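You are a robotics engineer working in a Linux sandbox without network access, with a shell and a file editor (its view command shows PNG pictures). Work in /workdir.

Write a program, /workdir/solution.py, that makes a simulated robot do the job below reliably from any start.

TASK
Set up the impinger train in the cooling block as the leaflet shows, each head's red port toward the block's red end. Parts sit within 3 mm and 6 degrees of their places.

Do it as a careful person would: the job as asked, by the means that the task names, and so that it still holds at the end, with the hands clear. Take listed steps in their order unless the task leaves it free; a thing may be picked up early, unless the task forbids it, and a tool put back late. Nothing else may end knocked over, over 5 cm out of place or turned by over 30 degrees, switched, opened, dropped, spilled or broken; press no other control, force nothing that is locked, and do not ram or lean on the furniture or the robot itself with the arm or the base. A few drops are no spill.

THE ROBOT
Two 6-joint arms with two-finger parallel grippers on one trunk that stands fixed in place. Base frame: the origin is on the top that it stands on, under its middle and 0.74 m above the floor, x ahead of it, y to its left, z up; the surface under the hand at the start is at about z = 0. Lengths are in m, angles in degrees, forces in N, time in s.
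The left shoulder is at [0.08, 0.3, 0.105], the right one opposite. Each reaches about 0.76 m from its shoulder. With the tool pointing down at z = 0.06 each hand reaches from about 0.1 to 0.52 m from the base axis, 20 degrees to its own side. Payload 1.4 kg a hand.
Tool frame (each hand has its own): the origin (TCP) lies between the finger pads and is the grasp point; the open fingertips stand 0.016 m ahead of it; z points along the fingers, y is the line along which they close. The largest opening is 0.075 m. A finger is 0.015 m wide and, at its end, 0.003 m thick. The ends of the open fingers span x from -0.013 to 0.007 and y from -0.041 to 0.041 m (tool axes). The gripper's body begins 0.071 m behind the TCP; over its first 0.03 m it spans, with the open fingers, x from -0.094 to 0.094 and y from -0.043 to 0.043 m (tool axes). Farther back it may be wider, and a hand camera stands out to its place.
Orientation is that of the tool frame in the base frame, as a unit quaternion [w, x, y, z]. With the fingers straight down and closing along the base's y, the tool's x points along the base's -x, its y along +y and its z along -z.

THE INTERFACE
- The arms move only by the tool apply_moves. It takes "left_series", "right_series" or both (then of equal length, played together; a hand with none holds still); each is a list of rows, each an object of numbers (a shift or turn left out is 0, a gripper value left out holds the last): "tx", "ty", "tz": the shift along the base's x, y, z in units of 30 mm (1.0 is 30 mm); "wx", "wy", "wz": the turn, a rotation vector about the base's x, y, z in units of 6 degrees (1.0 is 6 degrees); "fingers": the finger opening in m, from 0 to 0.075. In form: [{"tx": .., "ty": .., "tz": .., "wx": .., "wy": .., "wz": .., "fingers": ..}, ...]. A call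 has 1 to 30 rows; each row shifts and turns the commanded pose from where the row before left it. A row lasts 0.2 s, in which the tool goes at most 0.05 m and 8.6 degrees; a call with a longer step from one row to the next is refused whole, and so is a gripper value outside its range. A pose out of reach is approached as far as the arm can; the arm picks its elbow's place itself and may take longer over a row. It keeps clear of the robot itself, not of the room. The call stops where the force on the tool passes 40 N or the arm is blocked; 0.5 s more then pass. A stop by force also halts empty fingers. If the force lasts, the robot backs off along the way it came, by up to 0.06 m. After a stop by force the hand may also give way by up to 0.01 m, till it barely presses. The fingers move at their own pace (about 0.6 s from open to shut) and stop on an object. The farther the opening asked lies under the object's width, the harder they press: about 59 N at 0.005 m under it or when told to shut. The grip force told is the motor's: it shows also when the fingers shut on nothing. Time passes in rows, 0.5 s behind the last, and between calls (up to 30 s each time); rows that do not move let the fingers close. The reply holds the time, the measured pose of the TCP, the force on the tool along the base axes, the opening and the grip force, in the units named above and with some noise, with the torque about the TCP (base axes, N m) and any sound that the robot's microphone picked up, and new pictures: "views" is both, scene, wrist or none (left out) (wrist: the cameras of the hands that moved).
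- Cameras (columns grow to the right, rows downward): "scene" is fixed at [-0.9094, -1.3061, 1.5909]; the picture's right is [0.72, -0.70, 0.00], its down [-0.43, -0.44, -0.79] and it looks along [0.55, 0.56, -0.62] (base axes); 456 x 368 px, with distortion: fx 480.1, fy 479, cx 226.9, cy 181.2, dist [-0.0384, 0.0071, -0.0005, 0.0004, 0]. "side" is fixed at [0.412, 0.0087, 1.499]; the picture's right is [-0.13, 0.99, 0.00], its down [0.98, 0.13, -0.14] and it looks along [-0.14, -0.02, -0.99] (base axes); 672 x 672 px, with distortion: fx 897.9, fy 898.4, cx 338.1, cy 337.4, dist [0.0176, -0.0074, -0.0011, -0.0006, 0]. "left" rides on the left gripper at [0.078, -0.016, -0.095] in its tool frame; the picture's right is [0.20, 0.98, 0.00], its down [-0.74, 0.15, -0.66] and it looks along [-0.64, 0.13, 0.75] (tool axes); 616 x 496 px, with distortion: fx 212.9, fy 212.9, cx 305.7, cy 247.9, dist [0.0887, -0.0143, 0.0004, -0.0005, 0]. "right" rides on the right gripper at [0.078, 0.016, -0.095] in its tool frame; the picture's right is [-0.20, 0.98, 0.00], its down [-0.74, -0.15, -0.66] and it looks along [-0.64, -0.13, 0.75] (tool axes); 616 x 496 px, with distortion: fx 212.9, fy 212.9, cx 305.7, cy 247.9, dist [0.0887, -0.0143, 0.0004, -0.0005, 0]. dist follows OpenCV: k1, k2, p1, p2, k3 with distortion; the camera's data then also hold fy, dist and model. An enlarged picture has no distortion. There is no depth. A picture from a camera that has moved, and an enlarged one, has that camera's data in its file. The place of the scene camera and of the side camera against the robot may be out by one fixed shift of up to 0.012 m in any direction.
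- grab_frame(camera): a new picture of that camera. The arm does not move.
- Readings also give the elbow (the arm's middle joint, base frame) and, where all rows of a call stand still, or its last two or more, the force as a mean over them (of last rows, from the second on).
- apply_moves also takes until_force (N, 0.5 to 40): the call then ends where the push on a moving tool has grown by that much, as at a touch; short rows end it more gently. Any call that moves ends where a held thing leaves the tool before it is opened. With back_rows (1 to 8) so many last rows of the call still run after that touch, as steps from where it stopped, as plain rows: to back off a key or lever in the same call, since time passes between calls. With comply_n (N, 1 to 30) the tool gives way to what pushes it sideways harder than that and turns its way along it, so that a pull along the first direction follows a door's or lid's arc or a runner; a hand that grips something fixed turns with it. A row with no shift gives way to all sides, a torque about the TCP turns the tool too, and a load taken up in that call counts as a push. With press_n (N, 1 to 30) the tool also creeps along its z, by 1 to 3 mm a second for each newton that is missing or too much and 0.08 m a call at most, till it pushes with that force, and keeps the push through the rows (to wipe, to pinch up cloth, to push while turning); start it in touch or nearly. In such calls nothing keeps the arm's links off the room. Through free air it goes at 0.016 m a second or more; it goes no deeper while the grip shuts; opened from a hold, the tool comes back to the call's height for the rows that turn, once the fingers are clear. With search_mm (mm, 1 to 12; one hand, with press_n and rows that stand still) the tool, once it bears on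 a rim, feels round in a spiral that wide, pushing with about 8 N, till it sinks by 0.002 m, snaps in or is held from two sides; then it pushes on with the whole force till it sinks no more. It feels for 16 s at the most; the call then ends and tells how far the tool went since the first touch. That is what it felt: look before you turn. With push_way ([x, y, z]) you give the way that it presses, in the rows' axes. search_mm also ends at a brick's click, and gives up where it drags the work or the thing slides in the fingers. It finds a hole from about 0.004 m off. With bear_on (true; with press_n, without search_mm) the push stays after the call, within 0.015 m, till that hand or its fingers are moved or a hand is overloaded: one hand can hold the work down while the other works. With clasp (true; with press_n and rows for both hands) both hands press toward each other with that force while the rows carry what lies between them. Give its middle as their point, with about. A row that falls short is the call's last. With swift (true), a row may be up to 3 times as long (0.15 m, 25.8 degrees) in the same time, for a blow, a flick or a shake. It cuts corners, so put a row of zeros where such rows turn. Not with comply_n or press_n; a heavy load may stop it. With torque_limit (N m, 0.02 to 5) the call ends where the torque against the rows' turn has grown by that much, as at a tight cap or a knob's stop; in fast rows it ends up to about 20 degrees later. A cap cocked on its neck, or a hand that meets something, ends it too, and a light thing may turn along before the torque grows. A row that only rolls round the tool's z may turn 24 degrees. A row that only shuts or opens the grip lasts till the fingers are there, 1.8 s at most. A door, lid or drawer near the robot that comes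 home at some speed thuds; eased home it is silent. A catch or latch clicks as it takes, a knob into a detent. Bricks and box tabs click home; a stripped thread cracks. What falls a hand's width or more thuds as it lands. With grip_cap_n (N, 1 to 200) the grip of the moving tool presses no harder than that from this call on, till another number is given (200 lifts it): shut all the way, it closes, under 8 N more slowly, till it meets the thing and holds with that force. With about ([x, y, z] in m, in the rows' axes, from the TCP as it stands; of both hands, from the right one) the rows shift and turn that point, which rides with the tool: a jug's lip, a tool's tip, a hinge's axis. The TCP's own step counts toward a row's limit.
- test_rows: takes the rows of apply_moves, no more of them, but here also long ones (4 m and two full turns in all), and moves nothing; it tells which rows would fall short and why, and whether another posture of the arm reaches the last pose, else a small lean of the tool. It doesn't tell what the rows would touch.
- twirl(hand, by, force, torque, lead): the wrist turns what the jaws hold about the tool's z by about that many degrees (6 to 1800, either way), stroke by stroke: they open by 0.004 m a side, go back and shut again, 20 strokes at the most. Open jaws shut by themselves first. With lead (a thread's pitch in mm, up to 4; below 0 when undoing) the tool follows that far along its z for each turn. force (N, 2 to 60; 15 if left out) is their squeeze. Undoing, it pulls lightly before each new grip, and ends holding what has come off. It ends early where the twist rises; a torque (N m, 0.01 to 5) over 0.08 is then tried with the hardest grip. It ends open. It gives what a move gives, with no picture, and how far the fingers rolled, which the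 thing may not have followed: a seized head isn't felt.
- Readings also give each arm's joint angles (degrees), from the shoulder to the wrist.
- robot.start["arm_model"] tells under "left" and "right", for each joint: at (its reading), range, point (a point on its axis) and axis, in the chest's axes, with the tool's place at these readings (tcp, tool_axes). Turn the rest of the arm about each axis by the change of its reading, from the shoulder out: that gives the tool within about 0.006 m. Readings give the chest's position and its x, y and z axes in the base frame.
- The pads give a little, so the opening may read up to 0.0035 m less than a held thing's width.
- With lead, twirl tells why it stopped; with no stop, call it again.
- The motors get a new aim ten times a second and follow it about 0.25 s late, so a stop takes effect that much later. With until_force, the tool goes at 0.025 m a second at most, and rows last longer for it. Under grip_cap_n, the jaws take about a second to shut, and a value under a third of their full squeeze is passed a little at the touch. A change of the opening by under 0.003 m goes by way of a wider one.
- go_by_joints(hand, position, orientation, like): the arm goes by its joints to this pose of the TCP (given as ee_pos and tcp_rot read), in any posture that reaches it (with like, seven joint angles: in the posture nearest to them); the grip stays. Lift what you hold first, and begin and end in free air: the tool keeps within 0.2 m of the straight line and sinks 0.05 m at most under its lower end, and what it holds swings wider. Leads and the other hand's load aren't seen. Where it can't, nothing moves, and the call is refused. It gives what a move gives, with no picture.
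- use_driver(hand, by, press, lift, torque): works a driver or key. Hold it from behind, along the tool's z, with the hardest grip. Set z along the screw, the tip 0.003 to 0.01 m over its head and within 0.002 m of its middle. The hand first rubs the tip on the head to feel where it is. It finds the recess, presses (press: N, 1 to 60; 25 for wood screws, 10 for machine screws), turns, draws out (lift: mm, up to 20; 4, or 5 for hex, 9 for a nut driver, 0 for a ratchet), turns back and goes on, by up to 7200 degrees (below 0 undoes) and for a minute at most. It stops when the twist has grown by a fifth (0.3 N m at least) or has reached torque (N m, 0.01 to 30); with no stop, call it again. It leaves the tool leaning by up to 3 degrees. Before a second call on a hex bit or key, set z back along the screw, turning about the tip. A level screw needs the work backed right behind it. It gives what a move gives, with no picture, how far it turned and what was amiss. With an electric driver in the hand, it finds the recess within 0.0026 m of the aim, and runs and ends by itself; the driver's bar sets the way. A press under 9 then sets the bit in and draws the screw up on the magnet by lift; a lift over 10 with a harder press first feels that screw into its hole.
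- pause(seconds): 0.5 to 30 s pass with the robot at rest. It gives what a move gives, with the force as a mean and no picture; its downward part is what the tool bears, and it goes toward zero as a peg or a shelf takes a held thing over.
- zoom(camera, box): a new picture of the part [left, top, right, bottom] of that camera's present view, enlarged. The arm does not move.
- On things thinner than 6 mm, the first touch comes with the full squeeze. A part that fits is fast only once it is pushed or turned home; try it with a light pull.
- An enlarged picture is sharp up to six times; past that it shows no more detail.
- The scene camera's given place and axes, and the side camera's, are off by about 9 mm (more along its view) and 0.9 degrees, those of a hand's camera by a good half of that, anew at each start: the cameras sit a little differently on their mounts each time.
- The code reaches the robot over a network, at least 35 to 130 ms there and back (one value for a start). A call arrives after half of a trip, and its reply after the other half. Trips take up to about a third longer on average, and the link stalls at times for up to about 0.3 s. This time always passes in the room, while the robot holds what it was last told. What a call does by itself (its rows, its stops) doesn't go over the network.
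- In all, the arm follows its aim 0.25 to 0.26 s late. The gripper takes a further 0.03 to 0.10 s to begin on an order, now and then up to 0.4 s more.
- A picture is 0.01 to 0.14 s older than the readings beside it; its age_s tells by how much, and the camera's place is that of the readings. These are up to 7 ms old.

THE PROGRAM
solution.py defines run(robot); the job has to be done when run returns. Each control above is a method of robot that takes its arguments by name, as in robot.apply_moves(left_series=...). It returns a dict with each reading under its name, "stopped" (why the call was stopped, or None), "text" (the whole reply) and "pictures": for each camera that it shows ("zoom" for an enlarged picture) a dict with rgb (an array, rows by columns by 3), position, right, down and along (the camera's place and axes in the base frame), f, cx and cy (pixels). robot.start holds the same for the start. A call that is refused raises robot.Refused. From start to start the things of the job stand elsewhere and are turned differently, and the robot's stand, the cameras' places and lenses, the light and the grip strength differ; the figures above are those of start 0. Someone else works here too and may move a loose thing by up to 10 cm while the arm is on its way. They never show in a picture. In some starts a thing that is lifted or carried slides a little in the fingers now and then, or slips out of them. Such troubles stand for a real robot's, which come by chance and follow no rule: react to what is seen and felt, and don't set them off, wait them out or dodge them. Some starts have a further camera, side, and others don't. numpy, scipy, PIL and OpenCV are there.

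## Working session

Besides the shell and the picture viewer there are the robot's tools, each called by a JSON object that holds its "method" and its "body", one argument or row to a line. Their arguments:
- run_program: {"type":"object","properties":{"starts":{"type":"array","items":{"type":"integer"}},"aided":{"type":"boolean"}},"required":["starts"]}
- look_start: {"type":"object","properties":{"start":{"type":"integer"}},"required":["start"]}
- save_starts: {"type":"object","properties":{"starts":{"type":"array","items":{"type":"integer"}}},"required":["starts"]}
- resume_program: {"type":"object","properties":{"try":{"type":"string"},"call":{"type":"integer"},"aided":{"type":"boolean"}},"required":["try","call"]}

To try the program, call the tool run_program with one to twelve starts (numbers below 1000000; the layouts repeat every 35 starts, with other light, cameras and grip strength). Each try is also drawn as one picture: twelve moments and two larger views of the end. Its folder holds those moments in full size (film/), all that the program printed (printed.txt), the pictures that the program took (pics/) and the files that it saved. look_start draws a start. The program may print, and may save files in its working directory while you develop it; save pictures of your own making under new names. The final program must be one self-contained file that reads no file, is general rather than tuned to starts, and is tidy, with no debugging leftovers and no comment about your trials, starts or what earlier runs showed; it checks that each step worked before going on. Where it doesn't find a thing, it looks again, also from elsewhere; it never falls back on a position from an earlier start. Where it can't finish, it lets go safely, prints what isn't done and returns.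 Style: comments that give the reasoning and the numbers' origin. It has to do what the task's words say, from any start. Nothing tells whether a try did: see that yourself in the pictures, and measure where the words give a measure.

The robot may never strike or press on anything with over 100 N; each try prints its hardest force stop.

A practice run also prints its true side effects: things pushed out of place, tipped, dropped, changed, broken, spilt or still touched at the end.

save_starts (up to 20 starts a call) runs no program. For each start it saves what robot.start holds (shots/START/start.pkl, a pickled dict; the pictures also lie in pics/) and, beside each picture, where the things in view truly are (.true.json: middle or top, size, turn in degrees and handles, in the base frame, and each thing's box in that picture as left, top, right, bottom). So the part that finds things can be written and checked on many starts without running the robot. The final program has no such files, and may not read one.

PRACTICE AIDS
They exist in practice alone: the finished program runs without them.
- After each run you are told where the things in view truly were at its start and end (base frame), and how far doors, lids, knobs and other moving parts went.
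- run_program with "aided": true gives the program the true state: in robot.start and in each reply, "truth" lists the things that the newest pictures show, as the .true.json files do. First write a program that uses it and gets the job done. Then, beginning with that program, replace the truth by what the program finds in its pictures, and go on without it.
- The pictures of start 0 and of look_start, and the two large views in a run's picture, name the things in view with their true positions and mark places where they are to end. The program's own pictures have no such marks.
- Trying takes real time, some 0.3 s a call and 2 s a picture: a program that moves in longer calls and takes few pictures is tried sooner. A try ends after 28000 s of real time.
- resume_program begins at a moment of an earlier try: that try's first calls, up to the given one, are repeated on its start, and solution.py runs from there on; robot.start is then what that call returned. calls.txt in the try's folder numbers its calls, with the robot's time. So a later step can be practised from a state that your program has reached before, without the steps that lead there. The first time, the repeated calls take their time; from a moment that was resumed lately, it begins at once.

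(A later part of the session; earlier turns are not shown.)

View /workdir/tmp/o.png

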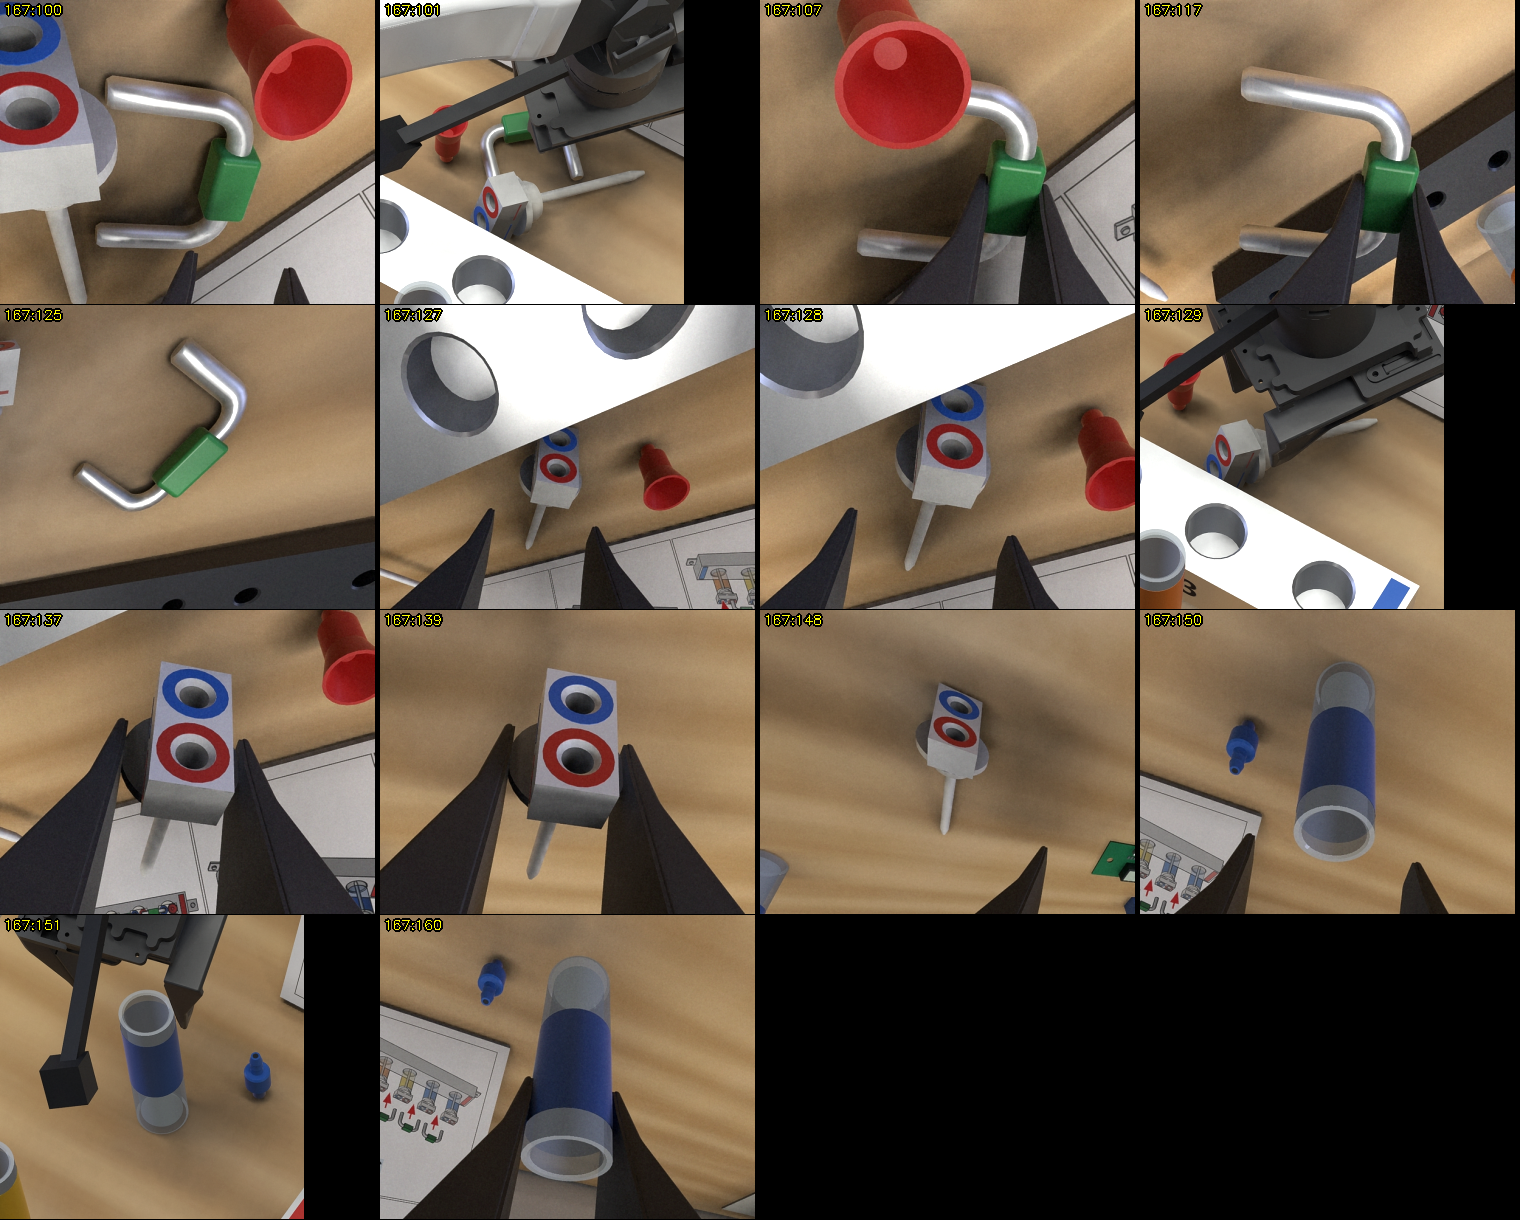

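```bash
cd /workdir && cmp solution.py tmp/solution_032.py && echo same && wc solution.py && python3 -c "import ast;ast.parse(open('solution.py').read());print('ok')" && grep -nE "open\(|imwrite|\.save\(|pickle|truth|np\.load|imread" solution.py; grep -niE "start [0-9]+|run 0[0-9]+|trial|earlier run|debug" solution.py | head
```

```text
same
  2834  19729 153549 solution.py
ok
```

{"method": "run_program", "body": {
  "starts": [141,145,147,149,151,153,156,163,171,173]
}}

```text
start 141: the program ran to its end; ended at 1092 s after 729 calls; force stops 0; side effects: none; picture: runs/033_start141/film.png
truly, at the start (base frame, m): impinger bottle middle [0.232, 0.165, 0.053], turned -162.0 degrees; impinger bottle middle [0.129, -0.181, 0.053], turned -16.0 degrees; impinger bottle middle [0.466, -0.143, 0.053], turned 174.0 degrees; impinger bottle middle [0.157, -0.109, 0.053], turned 64.0 degrees; impinger head middle [0.466, -0.32, 0.012], turned -61.0 degrees; impinger head middle [0.318, -0.093, 0.018], turned 172.0 degrees; impinger head middle [0.119, -0.519, 0.018], turned -79.0 degrees; impinger head middle [0.354, -0.578, 0.018], turned 77.0 degrees; bridge tube middle [0.304, -0.311, 0.024], turned -131.0 degrees; bridge tube middle [0.429, 0.038, 0.024], turned -172.0 degrees; bridge tube middle [0.325, -0.005, 0.024], turned 116.0 degrees; inlet nozzle middle [0.482, -0.196, 0.008], turned 132.0 degrees; outlet nipple middle [0.496, 0.103, 0.021], turned -7.0 degrees; display board middle [0.367, 0.375, 0.007], turned -90.0 degrees; air pump middle [0.445, 0.425, 0.022], turned 0.0 degrees; battery cell middle [0.283, 0.385, 0.016], turned 90.0 degrees
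truly, at the end (base frame, m): impinger bottle middle [0.375, -0.175, 0.059], turned 54.0 degrees; impinger bottle middle [0.375, -0.105, 0.059], turned -18.0 degrees; impinger bottle middle [0.375, -0.245, 0.059], turned 134.0 degrees; impinger bottle middle [0.375, -0.315, 0.059], turned -6.0 degrees; impinger head middle [0.376, -0.175, 0.079], turned -90.0 degrees; impinger head middle [0.375, -0.315, 0.079], turned -91.0 degrees; impinger head middle [0.375, -0.105, 0.079], turned -90.0 degrees; impinger head middle [0.375, -0.245, 0.079], turned -90.0 degrees; bridge tube middle [0.375, -0.281, 0.144], turned -90.0 degrees; bridge tube middle [0.375, -0.141, 0.144], turned -90.0 degrees; bridge tube middle [0.375, -0.209, 0.144], turned 90.0 degrees; inlet nozzle middle [0.376, -0.095, 0.141], turned -91.0 degrees; outlet nipple middle [0.375, -0.326, 0.141], turned 44.0 degrees; head stand middle [0.277, -0.475, 0.048], turned -2.0 degrees; battery cell middle [0.247, 0.385, 0.016], turned -90.0 degrees; battery cell middle [0.283, 0.385, 0.016], turned 90.0 degrees
The impinger train is set up.

start 145: the program ran to its end; ended at 1184 s after 791 calls; force stops 0; side effects: none; picture: runs/033_start145/film.png
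truly, at the start (base frame, m): impinger bottle middle [0.429, 0.018, 0.053], turned -9.0 degrees; impinger bottle middle [0.31, -0.113, 0.053], turned 84.0 degrees; impinger bottle middle [0.315, 0.051, 0.053], turned 53.0 degrees; impinger bottle middle [0.321, -0.198, 0.053], turned 65.0 degrees; impinger head middle [0.427, -0.213, 0.018], turned 15.0 degrees; impinger head middle [0.506, -0.469, 0.018], turned 7.0 degrees; impinger head middle [0.182, -0.33, 0.016], turned 113.0 degrees; impinger head middle [0.488, -0.333, 0.018], turned -60.0 degrees; bridge tube middle [0.147, 0.07, 0.024], turned 156.0 degrees; bridge tube middle [0.168, -0.247, 0.024], turned -37.0 degrees; bridge tube middle [0.145, -0.471, 0.024], turned -58.0 degrees; inlet nozzle middle [0.311, -0.255, 0.021], turned -65.0 degrees; outlet nipple middle [0.19, -0.15, 0.021], turned -159.0 degrees; display board middle [0.367, 0.375, 0.007], turned -90.0 degrees; air pump middle [0.445, 0.425, 0.022], turned 0.0 degrees; battery cell middle [0.283, 0.385, 0.016], turned 90.0 degrees
truly, at the end (base frame, m): impinger bottle middle [0.375, -0.175, 0.059], turned -29.0 degrees; impinger bottle middle [0.375, -0.105, 0.059], turned 58.0 degrees; impinger bottle middle [0.375, -0.245, 0.059], turned -34.0 degrees; impinger bottle middle [0.375, -0.315, 0.059], turned 59.0 degrees; impinger head middle [0.375, -0.245, 0.079], turned -89.0 degrees; impinger head middle [0.376, -0.315, 0.079], turned -90.0 degrees; impinger head middle [0.375, -0.175, 0.079], turned -90.0 degrees; impinger head middle [0.374, -0.105, 0.079], turned -90.0 degrees; bridge tube middle [0.375, -0.14, 0.144], turned 91.0 degrees; bridge tube middle [0.375, -0.28, 0.144], turned 90.0 degrees; bridge tube middle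 [0.375, -0.21, 0.144], turned 89.0 degrees; inlet nozzle middle [0.374, -0.095, 0.141], turned -51.0 degrees; outlet nipple middle [0.375, -0.326, 0.141], turned 153.0 degrees; head stand middle [0.335, -0.48, 0.048], turned 0.0 degrees; battery cell middle [0.247, 0.385, 0.016], turned -90.0 degrees; battery cell middle [0.283, 0.385, 0.016], turned 90.0 degrees
Trying again: the right arm was stopped: stopped in row 10 (right hand): the held thing left the tool; the commanded pose is now the measured one.
The impinger train is set up.

start 147: the program ran to its end; ended at 1152 s after 742 calls; force stops 0; side effects: none; picture: runs/033_start147/film.png
truly, at the start (base frame, m): impinger bottle middle [0.37, 0.074, 0.053], turned -155.0 degrees; impinger bottle middle [0.312, -0.182, 0.053], turned 29.0 degrees; impinger bottle middle [0.324, -0.037, 0.053], turned 145.0 degrees; impinger bottle middle [0.153, -0.135, 0.053], turned -118.0 degrees; impinger head middle [0.453, -0.393, 0.013], turned 121.0 degrees; impinger head middle [0.431, -0.248, 0.012], turned -13.0 degrees; impinger head middle [0.154, -0.446, 0.018], turned -27.0 degrees; impinger head middle [0.462, -0.303, 0.018], turned 129.0 degrees; bridge tube middle [0.306, -0.314, 0.024], turned 46.0 degrees; bridge tube middle [0.224, -0.113, 0.024], turned -167.0 degrees; bridge tube middle [0.486, -0.382, 0.006], turned 91.0 degrees; inlet nozzle middle [0.149, -0.616, 0.021], turned -146.0 degrees; outlet nipple middle [0.316, -0.477, 0.021], turned 13.0 degrees; air pump middle [0.445, 0.325, 0.022], turned 0.0 degrees; display board middle [0.367, 0.275, 0.007], turned -90.0 degrees; battery cell middle [0.283, 0.285, 0.016], turned 90.0 degrees
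truly, at the end (base frame, m): impinger bottle middle [0.375, -0.275, 0.059], turned 152.0 degrees; impinger bottle middle [0.375, -0.205, 0.059], turned 36.0 degrees; impinger bottle middle [0.375, -0.345, 0.059], turned 25.0 degrees; impinger bottle middle [0.375, -0.415, 0.059], turned 126.0 degrees; impinger head middle [0.375, -0.205, 0.079], turned -90.0 degrees; impinger head middle [0.375, -0.415, 0.079], turned -91.0 degrees; impinger head middle [0.375, -0.275, 0.079], turned -90.0 degrees; impinger head middle [0.375, -0.345, 0.079], turned -89.0 degrees; bridge tube middle [0.375, -0.309, 0.144], turned 90.0 degrees; bridge tube middle [0.375, -0.24, 0.144], turned 90.0 degrees; bridge tube middle [0.375, -0.379, 0.144], turned 90.0 degrees; inlet nozzle middle [0.375, -0.195, 0.141], turned -83.0 degrees; outlet nipple middle [0.375, -0.425, 0.141], turned -101.0 degrees; head stand middle [0.335, -0.58, 0.048], turned 0.0 degrees; fittings block middle [0.25, -0.31, 0.01], turned -90.0 degrees; battery cell middle [0.247, 0.285, 0.016], turned -90.0 degrees
The impinger train is set up.

start 149: the program ran to its end; ended at 1103 s after 745 calls; force stops 0; side effects: none; picture: runs/033_start149/film.png
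truly, at the start (base frame, m): impinger bottle middle [0.305, -0.108, 0.053], turned -1.0 degrees; impinger bottle middle [0.316, -0.247, 0.053], turned 59.0 degrees; impinger bottle middle [0.112, 0.038, 0.053], turned 2.0 degrees; impinger bottle middle [0.433, 0.057, 0.053], turned 32.0 degrees; impinger head middle [0.312, -0.595, 0.018], turned 82.0 degrees; impinger head middle [0.384, -0.602, 0.018], turned 4.0 degrees; impinger head middle [0.522, -0.517, 0.018], turned 54.0 degrees; impinger head middle [0.162, -0.37, 0.018], turned -79.0 degrees; bridge tube middle [0.141, -0.121, 0.024], turned 25.0 degrees; bridge tube middle [0.462, -0.209, 0.024], turned -126.0 degrees; bridge tube middle [0.125, -0.476, 0.024], turned -81.0 degrees; inlet nozzle middle [0.307, 0.038, 0.021], turned 67.0 degrees; outlet nipple middle [0.213, 0.027, 0.021], turned -117.0 degrees; display board middle [0.367, 0.375, 0.007], turned -90.0 degrees; air pump middle [0.445, 0.425, 0.022], turned 0.0 degrees; battery cell middle [0.283, 0.385, 0.016], turned 90.0 degrees
truly, at the end (base frame, m): impinger bottle middle [0.375, -0.175, 0.059], turned -49.0 degrees; impinger bottle middle [0.375, -0.105, 0.059], turned 44.0 degrees; impinger bottle middle [0.375, -0.245, 0.059], turned -84.0 degrees; impinger bottle middle [0.375, -0.315, 0.059], turned -12.0 degrees; impinger head middle [0.375, -0.105, 0.079], turned -89.0 degrees; impinger head middle [0.376, -0.245, 0.079], turned -89.0 degrees; impinger head middle [0.375, -0.316, 0.079], turned -91.0 degrees; impinger head middle [0.376, -0.175, 0.079], turned -90.0 degrees; bridge tube middle [0.375, -0.139, 0.144], turned 91.0 degrees; bridge tube middle [0.375, -0.209, 0.144], turned 90.0 degrees; bridge tube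 middle [0.375, -0.281, 0.144], turned -91.0 degrees; inlet nozzle middle [0.375, -0.094, 0.141], turned 60.0 degrees; outlet nipple middle [0.375, -0.326, 0.141], turned 115.0 degrees; head stand middle [0.367, -0.523, 0.048], turned -8.0 degrees; cell block middle [0.265, 0.385, 0.011], turned -90.0 degrees; battery cell middle [0.283, 0.385, 0.016], turned 90.0 degrees
The impinger train is set up.

start 151: the program ran to its end; ended at 1238 s after 803 calls; force stops 0; side effects: none; picture: runs/033_start151/film.png
truly, at the start (base frame, m): impinger bottle middle [0.048, 0.114, 0.053], turned -133.0 degrees; impinger bottle middle [0.277, -0.01, 0.053], turned 94.0 degrees; impinger bottle middle [0.294, 0.204, 0.053], turned -25.0 degrees; impinger bottle middle [0.178, 0.241, 0.053], turned 129.0 degrees; impinger head middle [0.39, -0.256, 0.018], turned -23.0 degrees; impinger head middle [0.164, -0.476, 0.018], turned -20.0 degrees; impinger head middle [0.329, -0.322, 0.024], turned 65.0 degrees; impinger head middle [0.141, -0.417, 0.018], turned -180.0 degrees; bridge tube middle [0.063, -0.152, 0.024], turned -89.0 degrees; bridge tube middle [0.397, 0.055, 0.024], turned -52.0 degrees; bridge tube middle [0.427, -0.063, 0.024], turned 85.0 degrees; inlet nozzle middle [0.139, -0.117, 0.021], turned 119.0 degrees; outlet nipple middle [0.284, -0.173, 0.021], turned 56.0 degrees; head stand middle [0.289, -0.378, 0.048], turned 9.0 degrees; display board middle [0.317, 0.525, 0.007], turned -90.0 degrees; air pump middle [0.395, 0.575, 0.022], turned 0.0 degrees
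truly, at the end (base frame, m): impinger bottle middle [0.325, -0.025, 0.059], turned -130.0 degrees; impinger bottle middle [0.325, 0.045, 0.059], turned 95.0 degrees; impinger bottle middle [0.325, -0.095, 0.059], turned -46.0 degrees; impinger bottle middle [0.325, -0.165, 0.059], turned 121.0 degrees; impinger head middle [0.325, 0.045, 0.079], turned -90.0 degrees; impinger head middle [0.324, -0.094, 0.079], turned -91.0 degrees; impinger head middle [0.325, -0.025, 0.079], turned -91.0 degrees; impinger head middle [0.325, -0.164, 0.079], turned -90.0 degrees; bridge tube middle [0.324, -0.129, 0.144], turned 91.0 degrees; bridge tube middle [0.325, -0.06, 0.144], turned -91.0 degrees; bridge tube middle [0.325, 0.011, 0.144], turned 91.0 degrees; inlet nozzle middle [0.325, 0.056, 0.141], turned 123.0 degrees; outlet nipple middle [0.325, -0.175, 0.141], turned 140.0 degrees; battery cell middle [0.197, 0.535, 0.016], turned -90.0 degrees; battery cell middle [0.233, 0.535, 0.016], turned 90.0 degrees; cell block middle [0.215, 0.535, 0.011], turned -90.0 degrees
Trying again: there is no way to take a nipple.
The impinger train is set up.

start 153: the program ran to its end; ended at 1178 s after 796 calls; force stops 0; side effects: none; picture: runs/033_start153/film.png
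truly, at the start (base frame, m): impinger bottle middle [0.237, 0.052, 0.053], turned 22.0 degrees; impinger bottle middle [0.4, 0.007, 0.053], turned -20.0 degrees; impinger bottle middle [0.326, -0.07, 0.053], turned -154.0 degrees; impinger bottle middle [0.44, 0.166, 0.053], turned -150.0 degrees; impinger head middle [0.506, -0.438, 0.018], turned 2.0 degrees; impinger head middle [0.452, -0.206, 0.024], turned 148.0 degrees; impinger head middle [0.459, -0.615, 0.018], turned -118.0 degrees; impinger head middle [0.458, -0.299, 0.031], turned -90.0 degrees; bridge tube middle [0.292, -0.388, 0.024], turned -104.0 degrees; bridge tube middle [0.154, -0.032, 0.024], turned -106.0 degrees; bridge tube middle [0.272, 0.008, 0.024], turned 1.0 degrees; inlet nozzle middle [0.153, -0.281, 0.021], turned 155.0 degrees; outlet nipple middle [0.332, -0.214, 0.021], turned -122.0 degrees; display board middle [0.367, 0.375, 0.007], turned -90.0 degrees; air pump middle [0.445, 0.425, 0.022], turned 0.0 degrees; battery cell middle [0.283, 0.385, 0.016], turned 90.0 degrees
truly, at the end (base frame, m): impinger bottle middle [0.375, -0.175, 0.059], turned -25.0 degrees; impinger bottle middle [0.375, -0.105, 0.059], turned -60.0 degrees; impinger bottle middle [0.375, -0.245, 0.059], turned 156.0 degrees; impinger bottle middle [0.375, -0.315, 0.059], turned 178.0 degrees; impinger head middle [0.375, -0.105, 0.079], turned -90.0 degrees; impinger head middle [0.375, -0.245, 0.079], turned -90.0 degrees; impinger head middle [0.376, -0.315, 0.079], turned -90.0 degrees; impinger head middle [0.375, -0.175, 0.079], turned -90.0 degrees; bridge tube middle [0.375, -0.211, 0.144], turned -89.0 degrees; bridge tube middle [0.376, -0.279, 0.144], turned 90.0 degrees; bridge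 tube middle [0.375, -0.139, 0.144], turned 89.0 degrees; inlet nozzle middle [0.376, -0.094, 0.141], turned 126.0 degrees; outlet nipple middle [0.376, -0.326, 0.141], turned -78.0 degrees; head stand middle [0.338, -0.516, 0.048], turned -11.0 degrees; battery cell middle [0.247, 0.385, 0.016], turned -90.0 degrees; cell block middle [0.265, 0.385, 0.011], turned -90.0 degrees
Trying again: the head has slid in the fingers.
The impinger train is set up.

start 156: the program ran to its end; ended at 1149 s after 710 calls; force stops 0; side effects: none; picture: runs/033_start156/film.png
truly, at the start (base frame, m): impinger bottle middle [0.187, -0.13, 0.053], turned 160.0 degrees; impinger bottle middle [0.413, 0.058, 0.053], turned 121.0 degrees; impinger bottle middle [0.107, 0.057, 0.053], turned 34.0 degrees; impinger bottle middle [0.386, 0.13, 0.053], turned 118.0 degrees; impinger head middle [0.221, -0.392, 0.018], turned -54.0 degrees; impinger head middle [0.479, -0.356, 0.018], turned 173.0 degrees; impinger head middle [0.316, -0.333, 0.018], turned -6.0 degrees; impinger head middle [0.502, 0.025, 0.049], turned 13.0 degrees; bridge tube middle [0.315, 0.191, 0.024], turned -57.0 degrees; bridge tube middle [0.154, -0.031, 0.024], turned 93.0 degrees; bridge tube middle [0.278, 0.083, 0.024], turned -91.0 degrees; inlet nozzle middle [0.301, -0.52, 0.021], turned 148.0 degrees; outlet nipple middle [0.164, -0.185, 0.021], turned -142.0 degrees; head stand middle [0.335, -0.43, 0.048], turned 0.0 degrees; display board middle [0.367, 0.425, 0.007], turned -90.0 degrees; battery cell middle [0.283, 0.435, 0.016], turned 90.0 degrees
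truly, at the end (base frame, m): impinger bottle middle [0.375, -0.055, 0.059], turned 147.0 degrees; impinger bottle middle [0.375, -0.125, 0.059], turned 77.0 degrees; impinger bottle middle [0.375, -0.195, 0.059], turned -46.0 degrees; impinger bottle middle [0.375, -0.265, 0.059], turned 126.0 degrees; impinger head middle [0.375, -0.055, 0.079], turned -90.0 degrees; impinger head middle [0.376, -0.124, 0.079], turned -90.0 degrees; impinger head middle [0.376, -0.265, 0.079], turned -90.0 degrees; impinger head middle [0.376, -0.195, 0.079], turned -90.0 degrees; bridge tube middle [0.376, -0.23, 0.144], turned -90.0 degrees; bridge tube middle [0.375, -0.089, 0.144], turned 90.0 degrees; bridge tube middle [0.376, -0.16, 0.144], turned -90.0 degrees; inlet nozzle middle [0.376, -0.044, 0.141], turned -159.0 degrees; outlet nipple middle [0.376, -0.275, 0.141], turned 172.0 degrees; battery cell middle [0.247, 0.435, 0.016], turned -90.0 degrees; head stand middle [0.335, -0.43, 0.048], turned 0.0 degrees; battery cell middle [0.283, 0.435, 0.016], turned 90.0 degrees
Trying again: the head lies otherwise than it seemed.
Trying again: the head lies otherwise than it seemed.
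The impinger train is set up.

start 163: the program ran to its end; ended at 1187 s after 786 calls; force stops 0; side effects: none; picture: runs/033_start163/film.png
truly, at the start (base frame, m): impinger bottle middle [0.377, 0.215, 0.053], turned 58.0 degrees; impinger bottle middle [0.148, 0.137, 0.053], turned 111.0 degrees; impinger bottle middle [0.418, 0.151, 0.053], turned -95.0 degrees; impinger bottle middle [0.347, 0.102, 0.053], turned 5.0 degrees; impinger head middle [0.323, -0.287, 0.018], turned -123.0 degrees; impinger head middle [0.175, -0.197, 0.031], turned -112.0 degrees; impinger head middle [0.285, -0.474, 0.018], turned -98.0 degrees; impinger head middle [0.441, -0.112, 0.018], turned -18.0 degrees; bridge tube middle [0.291, 0.297, 0.024], turned 160.0 degrees; bridge tube middle [0.5, -0.319, 0.024], turned -172.0 degrees; bridge tube middle [0.328, -0.05, 0.024], turned 109.0 degrees; inlet nozzle middle [0.288, 0.116, 0.021], turned 87.0 degrees; outlet nipple middle [0.224, 0.126, 0.021], turned -160.0 degrees; head stand middle [0.335, -0.38, 0.048], turned 0.0 degrees; display board middle [0.367, 0.475, 0.007], turned -90.0 degrees; battery cell middle [0.283, 0.485, 0.016], turned 90.0 degrees
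truly, at the end (base frame, m): impinger bottle middle [0.375, -0.075, 0.059], turned 121.0 degrees; impinger bottle middle [0.375, -0.005, 0.059], turned 69.0 degrees; impinger bottle middle [0.375, -0.145, 0.059], turned -117.0 degrees; impinger bottle middle [0.375, -0.215, 0.059], turned 13.0 degrees; impinger head middle [0.376, -0.145, 0.079], turned -91.0 degrees; impinger head middle [0.375, -0.215, 0.079], turned -90.0 degrees; impinger head middle [0.375, -0.076, 0.079], turned -90.0 degrees; impinger head middle [0.375, -0.005, 0.079], turned -89.0 degrees; bridge tube middle [0.375, -0.179, 0.144], turned 90.0 degrees; bridge tube middle [0.375, -0.111, 0.144], turned -89.0 degrees; bridge tube middle [0.375, -0.04, 0.144], turned 90.0 degrees; inlet nozzle middle [0.375, 0.006, 0.141], turned 150.0 degrees; outlet nipple middle [0.375, -0.225, 0.141], turned 133.0 degrees; battery cell middle [0.247, 0.485, 0.016], turned -90.0 degrees; battery cell middle [0.283, 0.485, 0.016], turned 90.0 degrees; cell block middle [0.265, 0.485, 0.011], turned -90.0 degrees
The impinger train is set up.

start 171: the program ran to its end; ended at 1158 s after 784 calls; force stops 0; side effects: none; picture: runs/033_start171/film.png
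truly, at the start (base frame, m): impinger bottle middle [0.232, 0.187, 0.053], turned 1.0 degrees; impinger bottle middle [0.148, 0.207, 0.053], turned -113.0 degrees; impinger bottle middle [0.195, 0.295, 0.053], turned 32.0 degrees; impinger bottle middle [0.396, -0.078, 0.053], turned -107.0 degrees; impinger head middle [0.315, -0.435, 0.018], turned -2.0 degrees; impinger head middle [0.462, -0.413, 0.018], turned -39.0 degrees; impinger head middle [0.419, -0.192, 0.018], turned -9.0 degrees; impinger head middle [0.417, -0.018, 0.054], turned 146.0 degrees; bridge tube middle [0.093, -0.118, 0.024], turned -109.0 degrees; bridge tube middle [0.258, -0.03, 0.006], turned -44.0 degrees; bridge tube middle [0.096, 0.059, 0.024], turned 154.0 degrees; inlet nozzle middle [0.371, 0.041, 0.021], turned 142.0 degrees; outlet nipple middle [0.26, 0.09, 0.021], turned -40.0 degrees; head stand middle [0.318, -0.362, 0.048], turned 14.0 degrees; leaflet middle [0.56, -0.084, 0.133], turned -90.0 degrees; display board middle [0.317, 0.525, 0.007], turned -90.0 degrees
truly, at the end (base frame, m): impinger bottle middle [0.325, 0.045, 0.059], turned -49.0 degrees; impinger bottle middle [0.325, -0.025, 0.059], turned -138.0 degrees; impinger bottle middle [0.325, -0.095, 0.059], turned -53.0 degrees; impinger bottle middle [0.325, -0.165, 0.059], turned -122.0 degrees; impinger head middle [0.325, -0.025, 0.079], turned -90.0 degrees; impinger head middle [0.325, 0.045, 0.079], turned -90.0 degrees; impinger head middle [0.325, -0.095, 0.079], turned -90.0 degrees; impinger head middle [0.326, -0.165, 0.079], turned -90.0 degrees; bridge tube middle [0.325, -0.06, 0.144], turned -90.0 degrees; bridge tube middle [0.325, -0.13, 0.144], turned 90.0 degrees; bridge tube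 middle [0.326, 0.011, 0.144], turned 90.0 degrees; inlet nozzle middle [0.326, 0.056, 0.141], turned -153.0 degrees; outlet nipple middle [0.326, -0.175, 0.141], turned -34.0 degrees; battery cell middle [0.197, 0.535, 0.016], turned -90.0 degrees; battery cell middle [0.233, 0.535, 0.016], turned 90.0 degrees; cell block middle [0.215, 0.535, 0.011], turned -90.0 degrees
The impinger train is set up.

start 173: the program ran to its end; ended at 1131 s after 785 calls; force stops 0; side effects: none; picture: runs/033_start173/film.png
truly, at the start (base frame, m): impinger bottle middle [0.152, -0.095, 0.053], turned -135.0 degrees; impinger bottle middle [0.273, 0.062, 0.053], turned -35.0 degrees; impinger bottle middle [0.423, 0.068, 0.053], turned -52.0 degrees; impinger bottle middle [0.443, -0.243, 0.053], turned 159.0 degrees; impinger head middle [0.468, -0.054, 0.024], turned -86.0 degrees; impinger head middle [0.153, -0.398, 0.018], turned 139.0 degrees; impinger head middle [0.323, -0.291, 0.033], turned -108.0 degrees; impinger head middle [0.327, -0.279, 0.031], turned -10.0 degrees; bridge tube middle [0.32, -0.191, 0.024], turned -117.0 degrees; bridge tube middle [0.079, -0.066, 0.024], turned 38.0 degrees; bridge tube middle [0.311, -0.013, 0.024], turned 84.0 degrees; inlet nozzle middle [0.514, -0.498, 0.021], turned -133.0 degrees; outlet nipple middle [0.298, -0.056, 0.008], turned -99.0 degrees; display board middle [0.367, 0.425, 0.007], turned -90.0 degrees; head stand middle [0.305, -0.461, 0.048], turned -3.0 degrees; battery cell middle [0.283, 0.435, 0.016], turned 90.0 degrees
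truly, at the end (base frame, m): impinger bottle middle [0.375, -0.055, 0.059], turned -127.0 degrees; impinger bottle middle [0.375, -0.125, 0.059], turned -71.0 degrees; impinger bottle middle [0.375, -0.195, 0.059], turned -116.0 degrees; impinger bottle middle [0.375, -0.265, 0.059], turned 171.0 degrees; impinger head middle [0.375, -0.266, 0.079], turned -89.0 degrees; impinger head middle [0.375, -0.055, 0.079], turned -89.0 degrees; impinger head middle [0.375, -0.126, 0.079], turned -91.0 degrees; impinger head middle [0.375, -0.195, 0.079], turned -90.0 degrees; bridge tube middle [0.375, -0.161, 0.144], turned -90.0 degrees; bridge tube middle [0.375, -0.231, 0.144], turned -91.0 degrees; bridge tube middle [0.375, -0.09, 0.144], turned 90.0 degrees; inlet nozzle middle [0.375, -0.044, 0.141], turned -87.0 degrees; outlet nipple middle [0.375, -0.276, 0.141], turned 23.0 degrees; head stand middle [0.305, -0.461, 0.048], turned -3.0 degrees; battery cell middle [0.247, 0.435, 0.016], turned -90.0 degrees; battery cell middle [0.283, 0.435, 0.016], turned 90.0 degrees
The impinger train is set up.
```

```bash
cd /workdir && cat tmp/ends.py && python3 tmp/ends.py 033 && cmp solution.py tmp/solution_032.py && echo same; for d in runs/032_* runs/033_*; do echo "== $d"; grep -v "is set up" $d/printed.txt; done
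```

```text
import cv2,glob,os,sys,numpy as np
rows=[]
for d in sorted(glob.glob(f'/workdir/runs/{sys.argv[1]}_*')):
    fs=sorted(glob.glob(d+'/pics/*zoom.png'),key=lambda f:int(os.path.basename(f).split('_')[0]))[-5:]
    ims=[]
    for f in fs:
        im=cv2.resize(cv2.imread(f),(190,160),interpolation=cv2.INTER_AREA); ims.append(im)
    r=np.hstack(ims); cv2.putText(r,d.split('start')[1],(3,16),0,.6,(0,255,255),2); rows.append(r)
rows+=[rows[0]*0]*(len(rows)%2)
cv2.imwrite('/workdir/tmp/o.png',np.vstack([np.hstack(rows[k:k+2]) for k in range(0,len(rows),2)]))
same
== runs/032_start140
Trying again: the left arm was stopped: stopped in row 19 (left hand): the held thing left the tool; the commanded pose is now the measured one.
Trying again: the nozzle lies otherwise than it seemed.
Trying again: the left arm was stopped: stopped in row 11 (left hand): the held thing left the tool; the commanded pose is now the measured one.
== runs/032_start143
== runs/032_start144
Trying again: the bridge lies otherwise than it seemed.
Trying again: the bridge lies otherwise than it seemed.
Trying again: something holds the left hand back.
Trying again: the nipple was not where it had been.
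== runs/032_start154
Trying again: the bridge lies otherwise than it seemed.
== runs/032_start160
Trying again: the bridge lies otherwise than it seemed.
Trying again: the bridge lies otherwise than it seemed.
Trying again: the bridge could not be measured against its place.
Trying again: the bridge could not be measured against its place.
== runs/032_start161
== runs/032_start162
Trying again: the bridge lies otherwise than it seemed.
== runs/032_start165
Trying again: the head was not where it had been.
Trying again: the head lies otherwise than it seemed.
Trying again: the head lies otherwise than it seemed.
Trying again: the head was not where it had been.
== runs/032_start166
== runs/032_start167
Trying again: the left arm does not get there.
Trying again: the left arm does not get there.
Trying again: the left arm was stopped: stopped in row 1 (left hand): the held thing left the tool; the commanded pose is now the measured one.
== runs/032_start169
== runs/032_start170
== runs/033_start141
== runs/033_start145
Trying again: the right arm was stopped: stopped in row 10 (right hand): the held thing left the tool; the commanded pose is now the measured one.
== runs/033_start147
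== runs/033_start149
== runs/033_start151
Trying again: there is no way to take a nipple.
== runs/033_start153
Trying again: the head has slid in the fingers.
== runs/033_start156
Trying again: the head lies otherwise than it seemed.
Trying again: the head lies otherwise than it seemed.
== runs/033_start163
== runs/033_start171
== runs/033_start173
```

View /workdir/tmp/o.png

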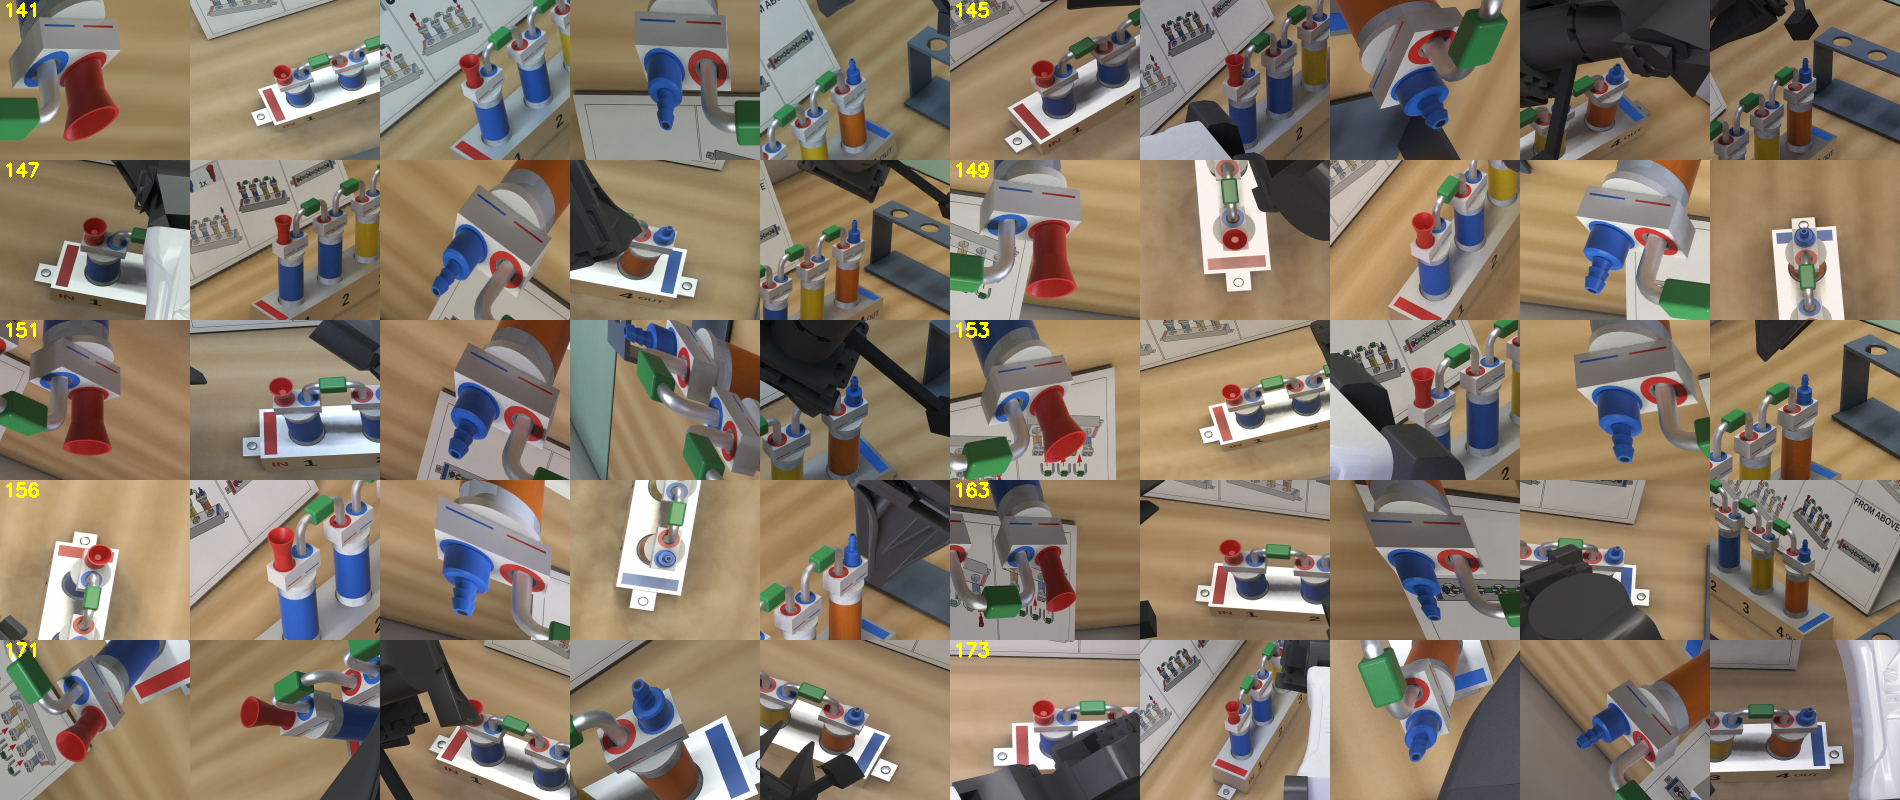

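View /workdir/runs/033_start145/film.png

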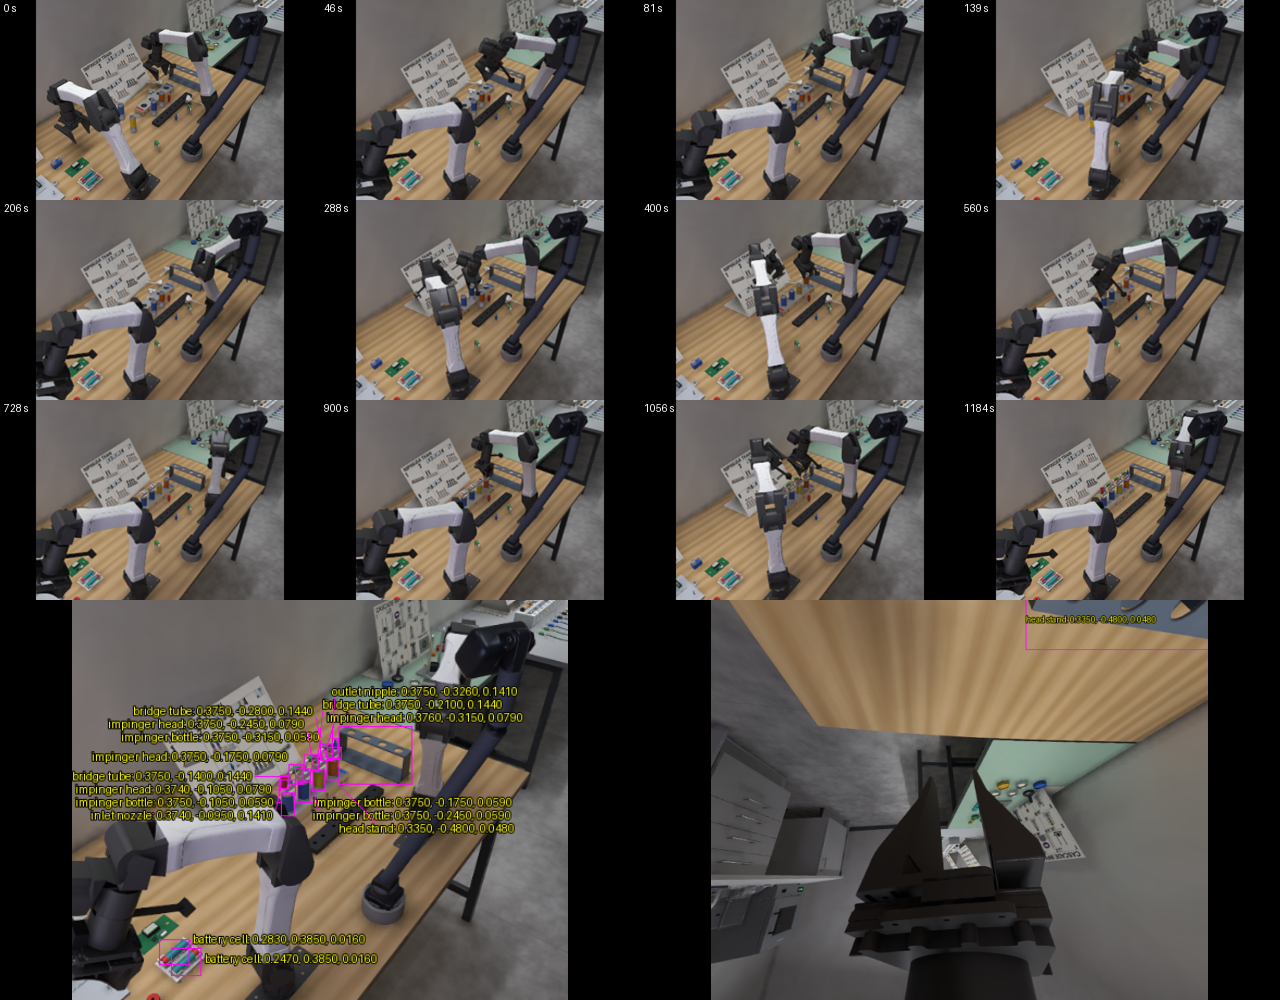

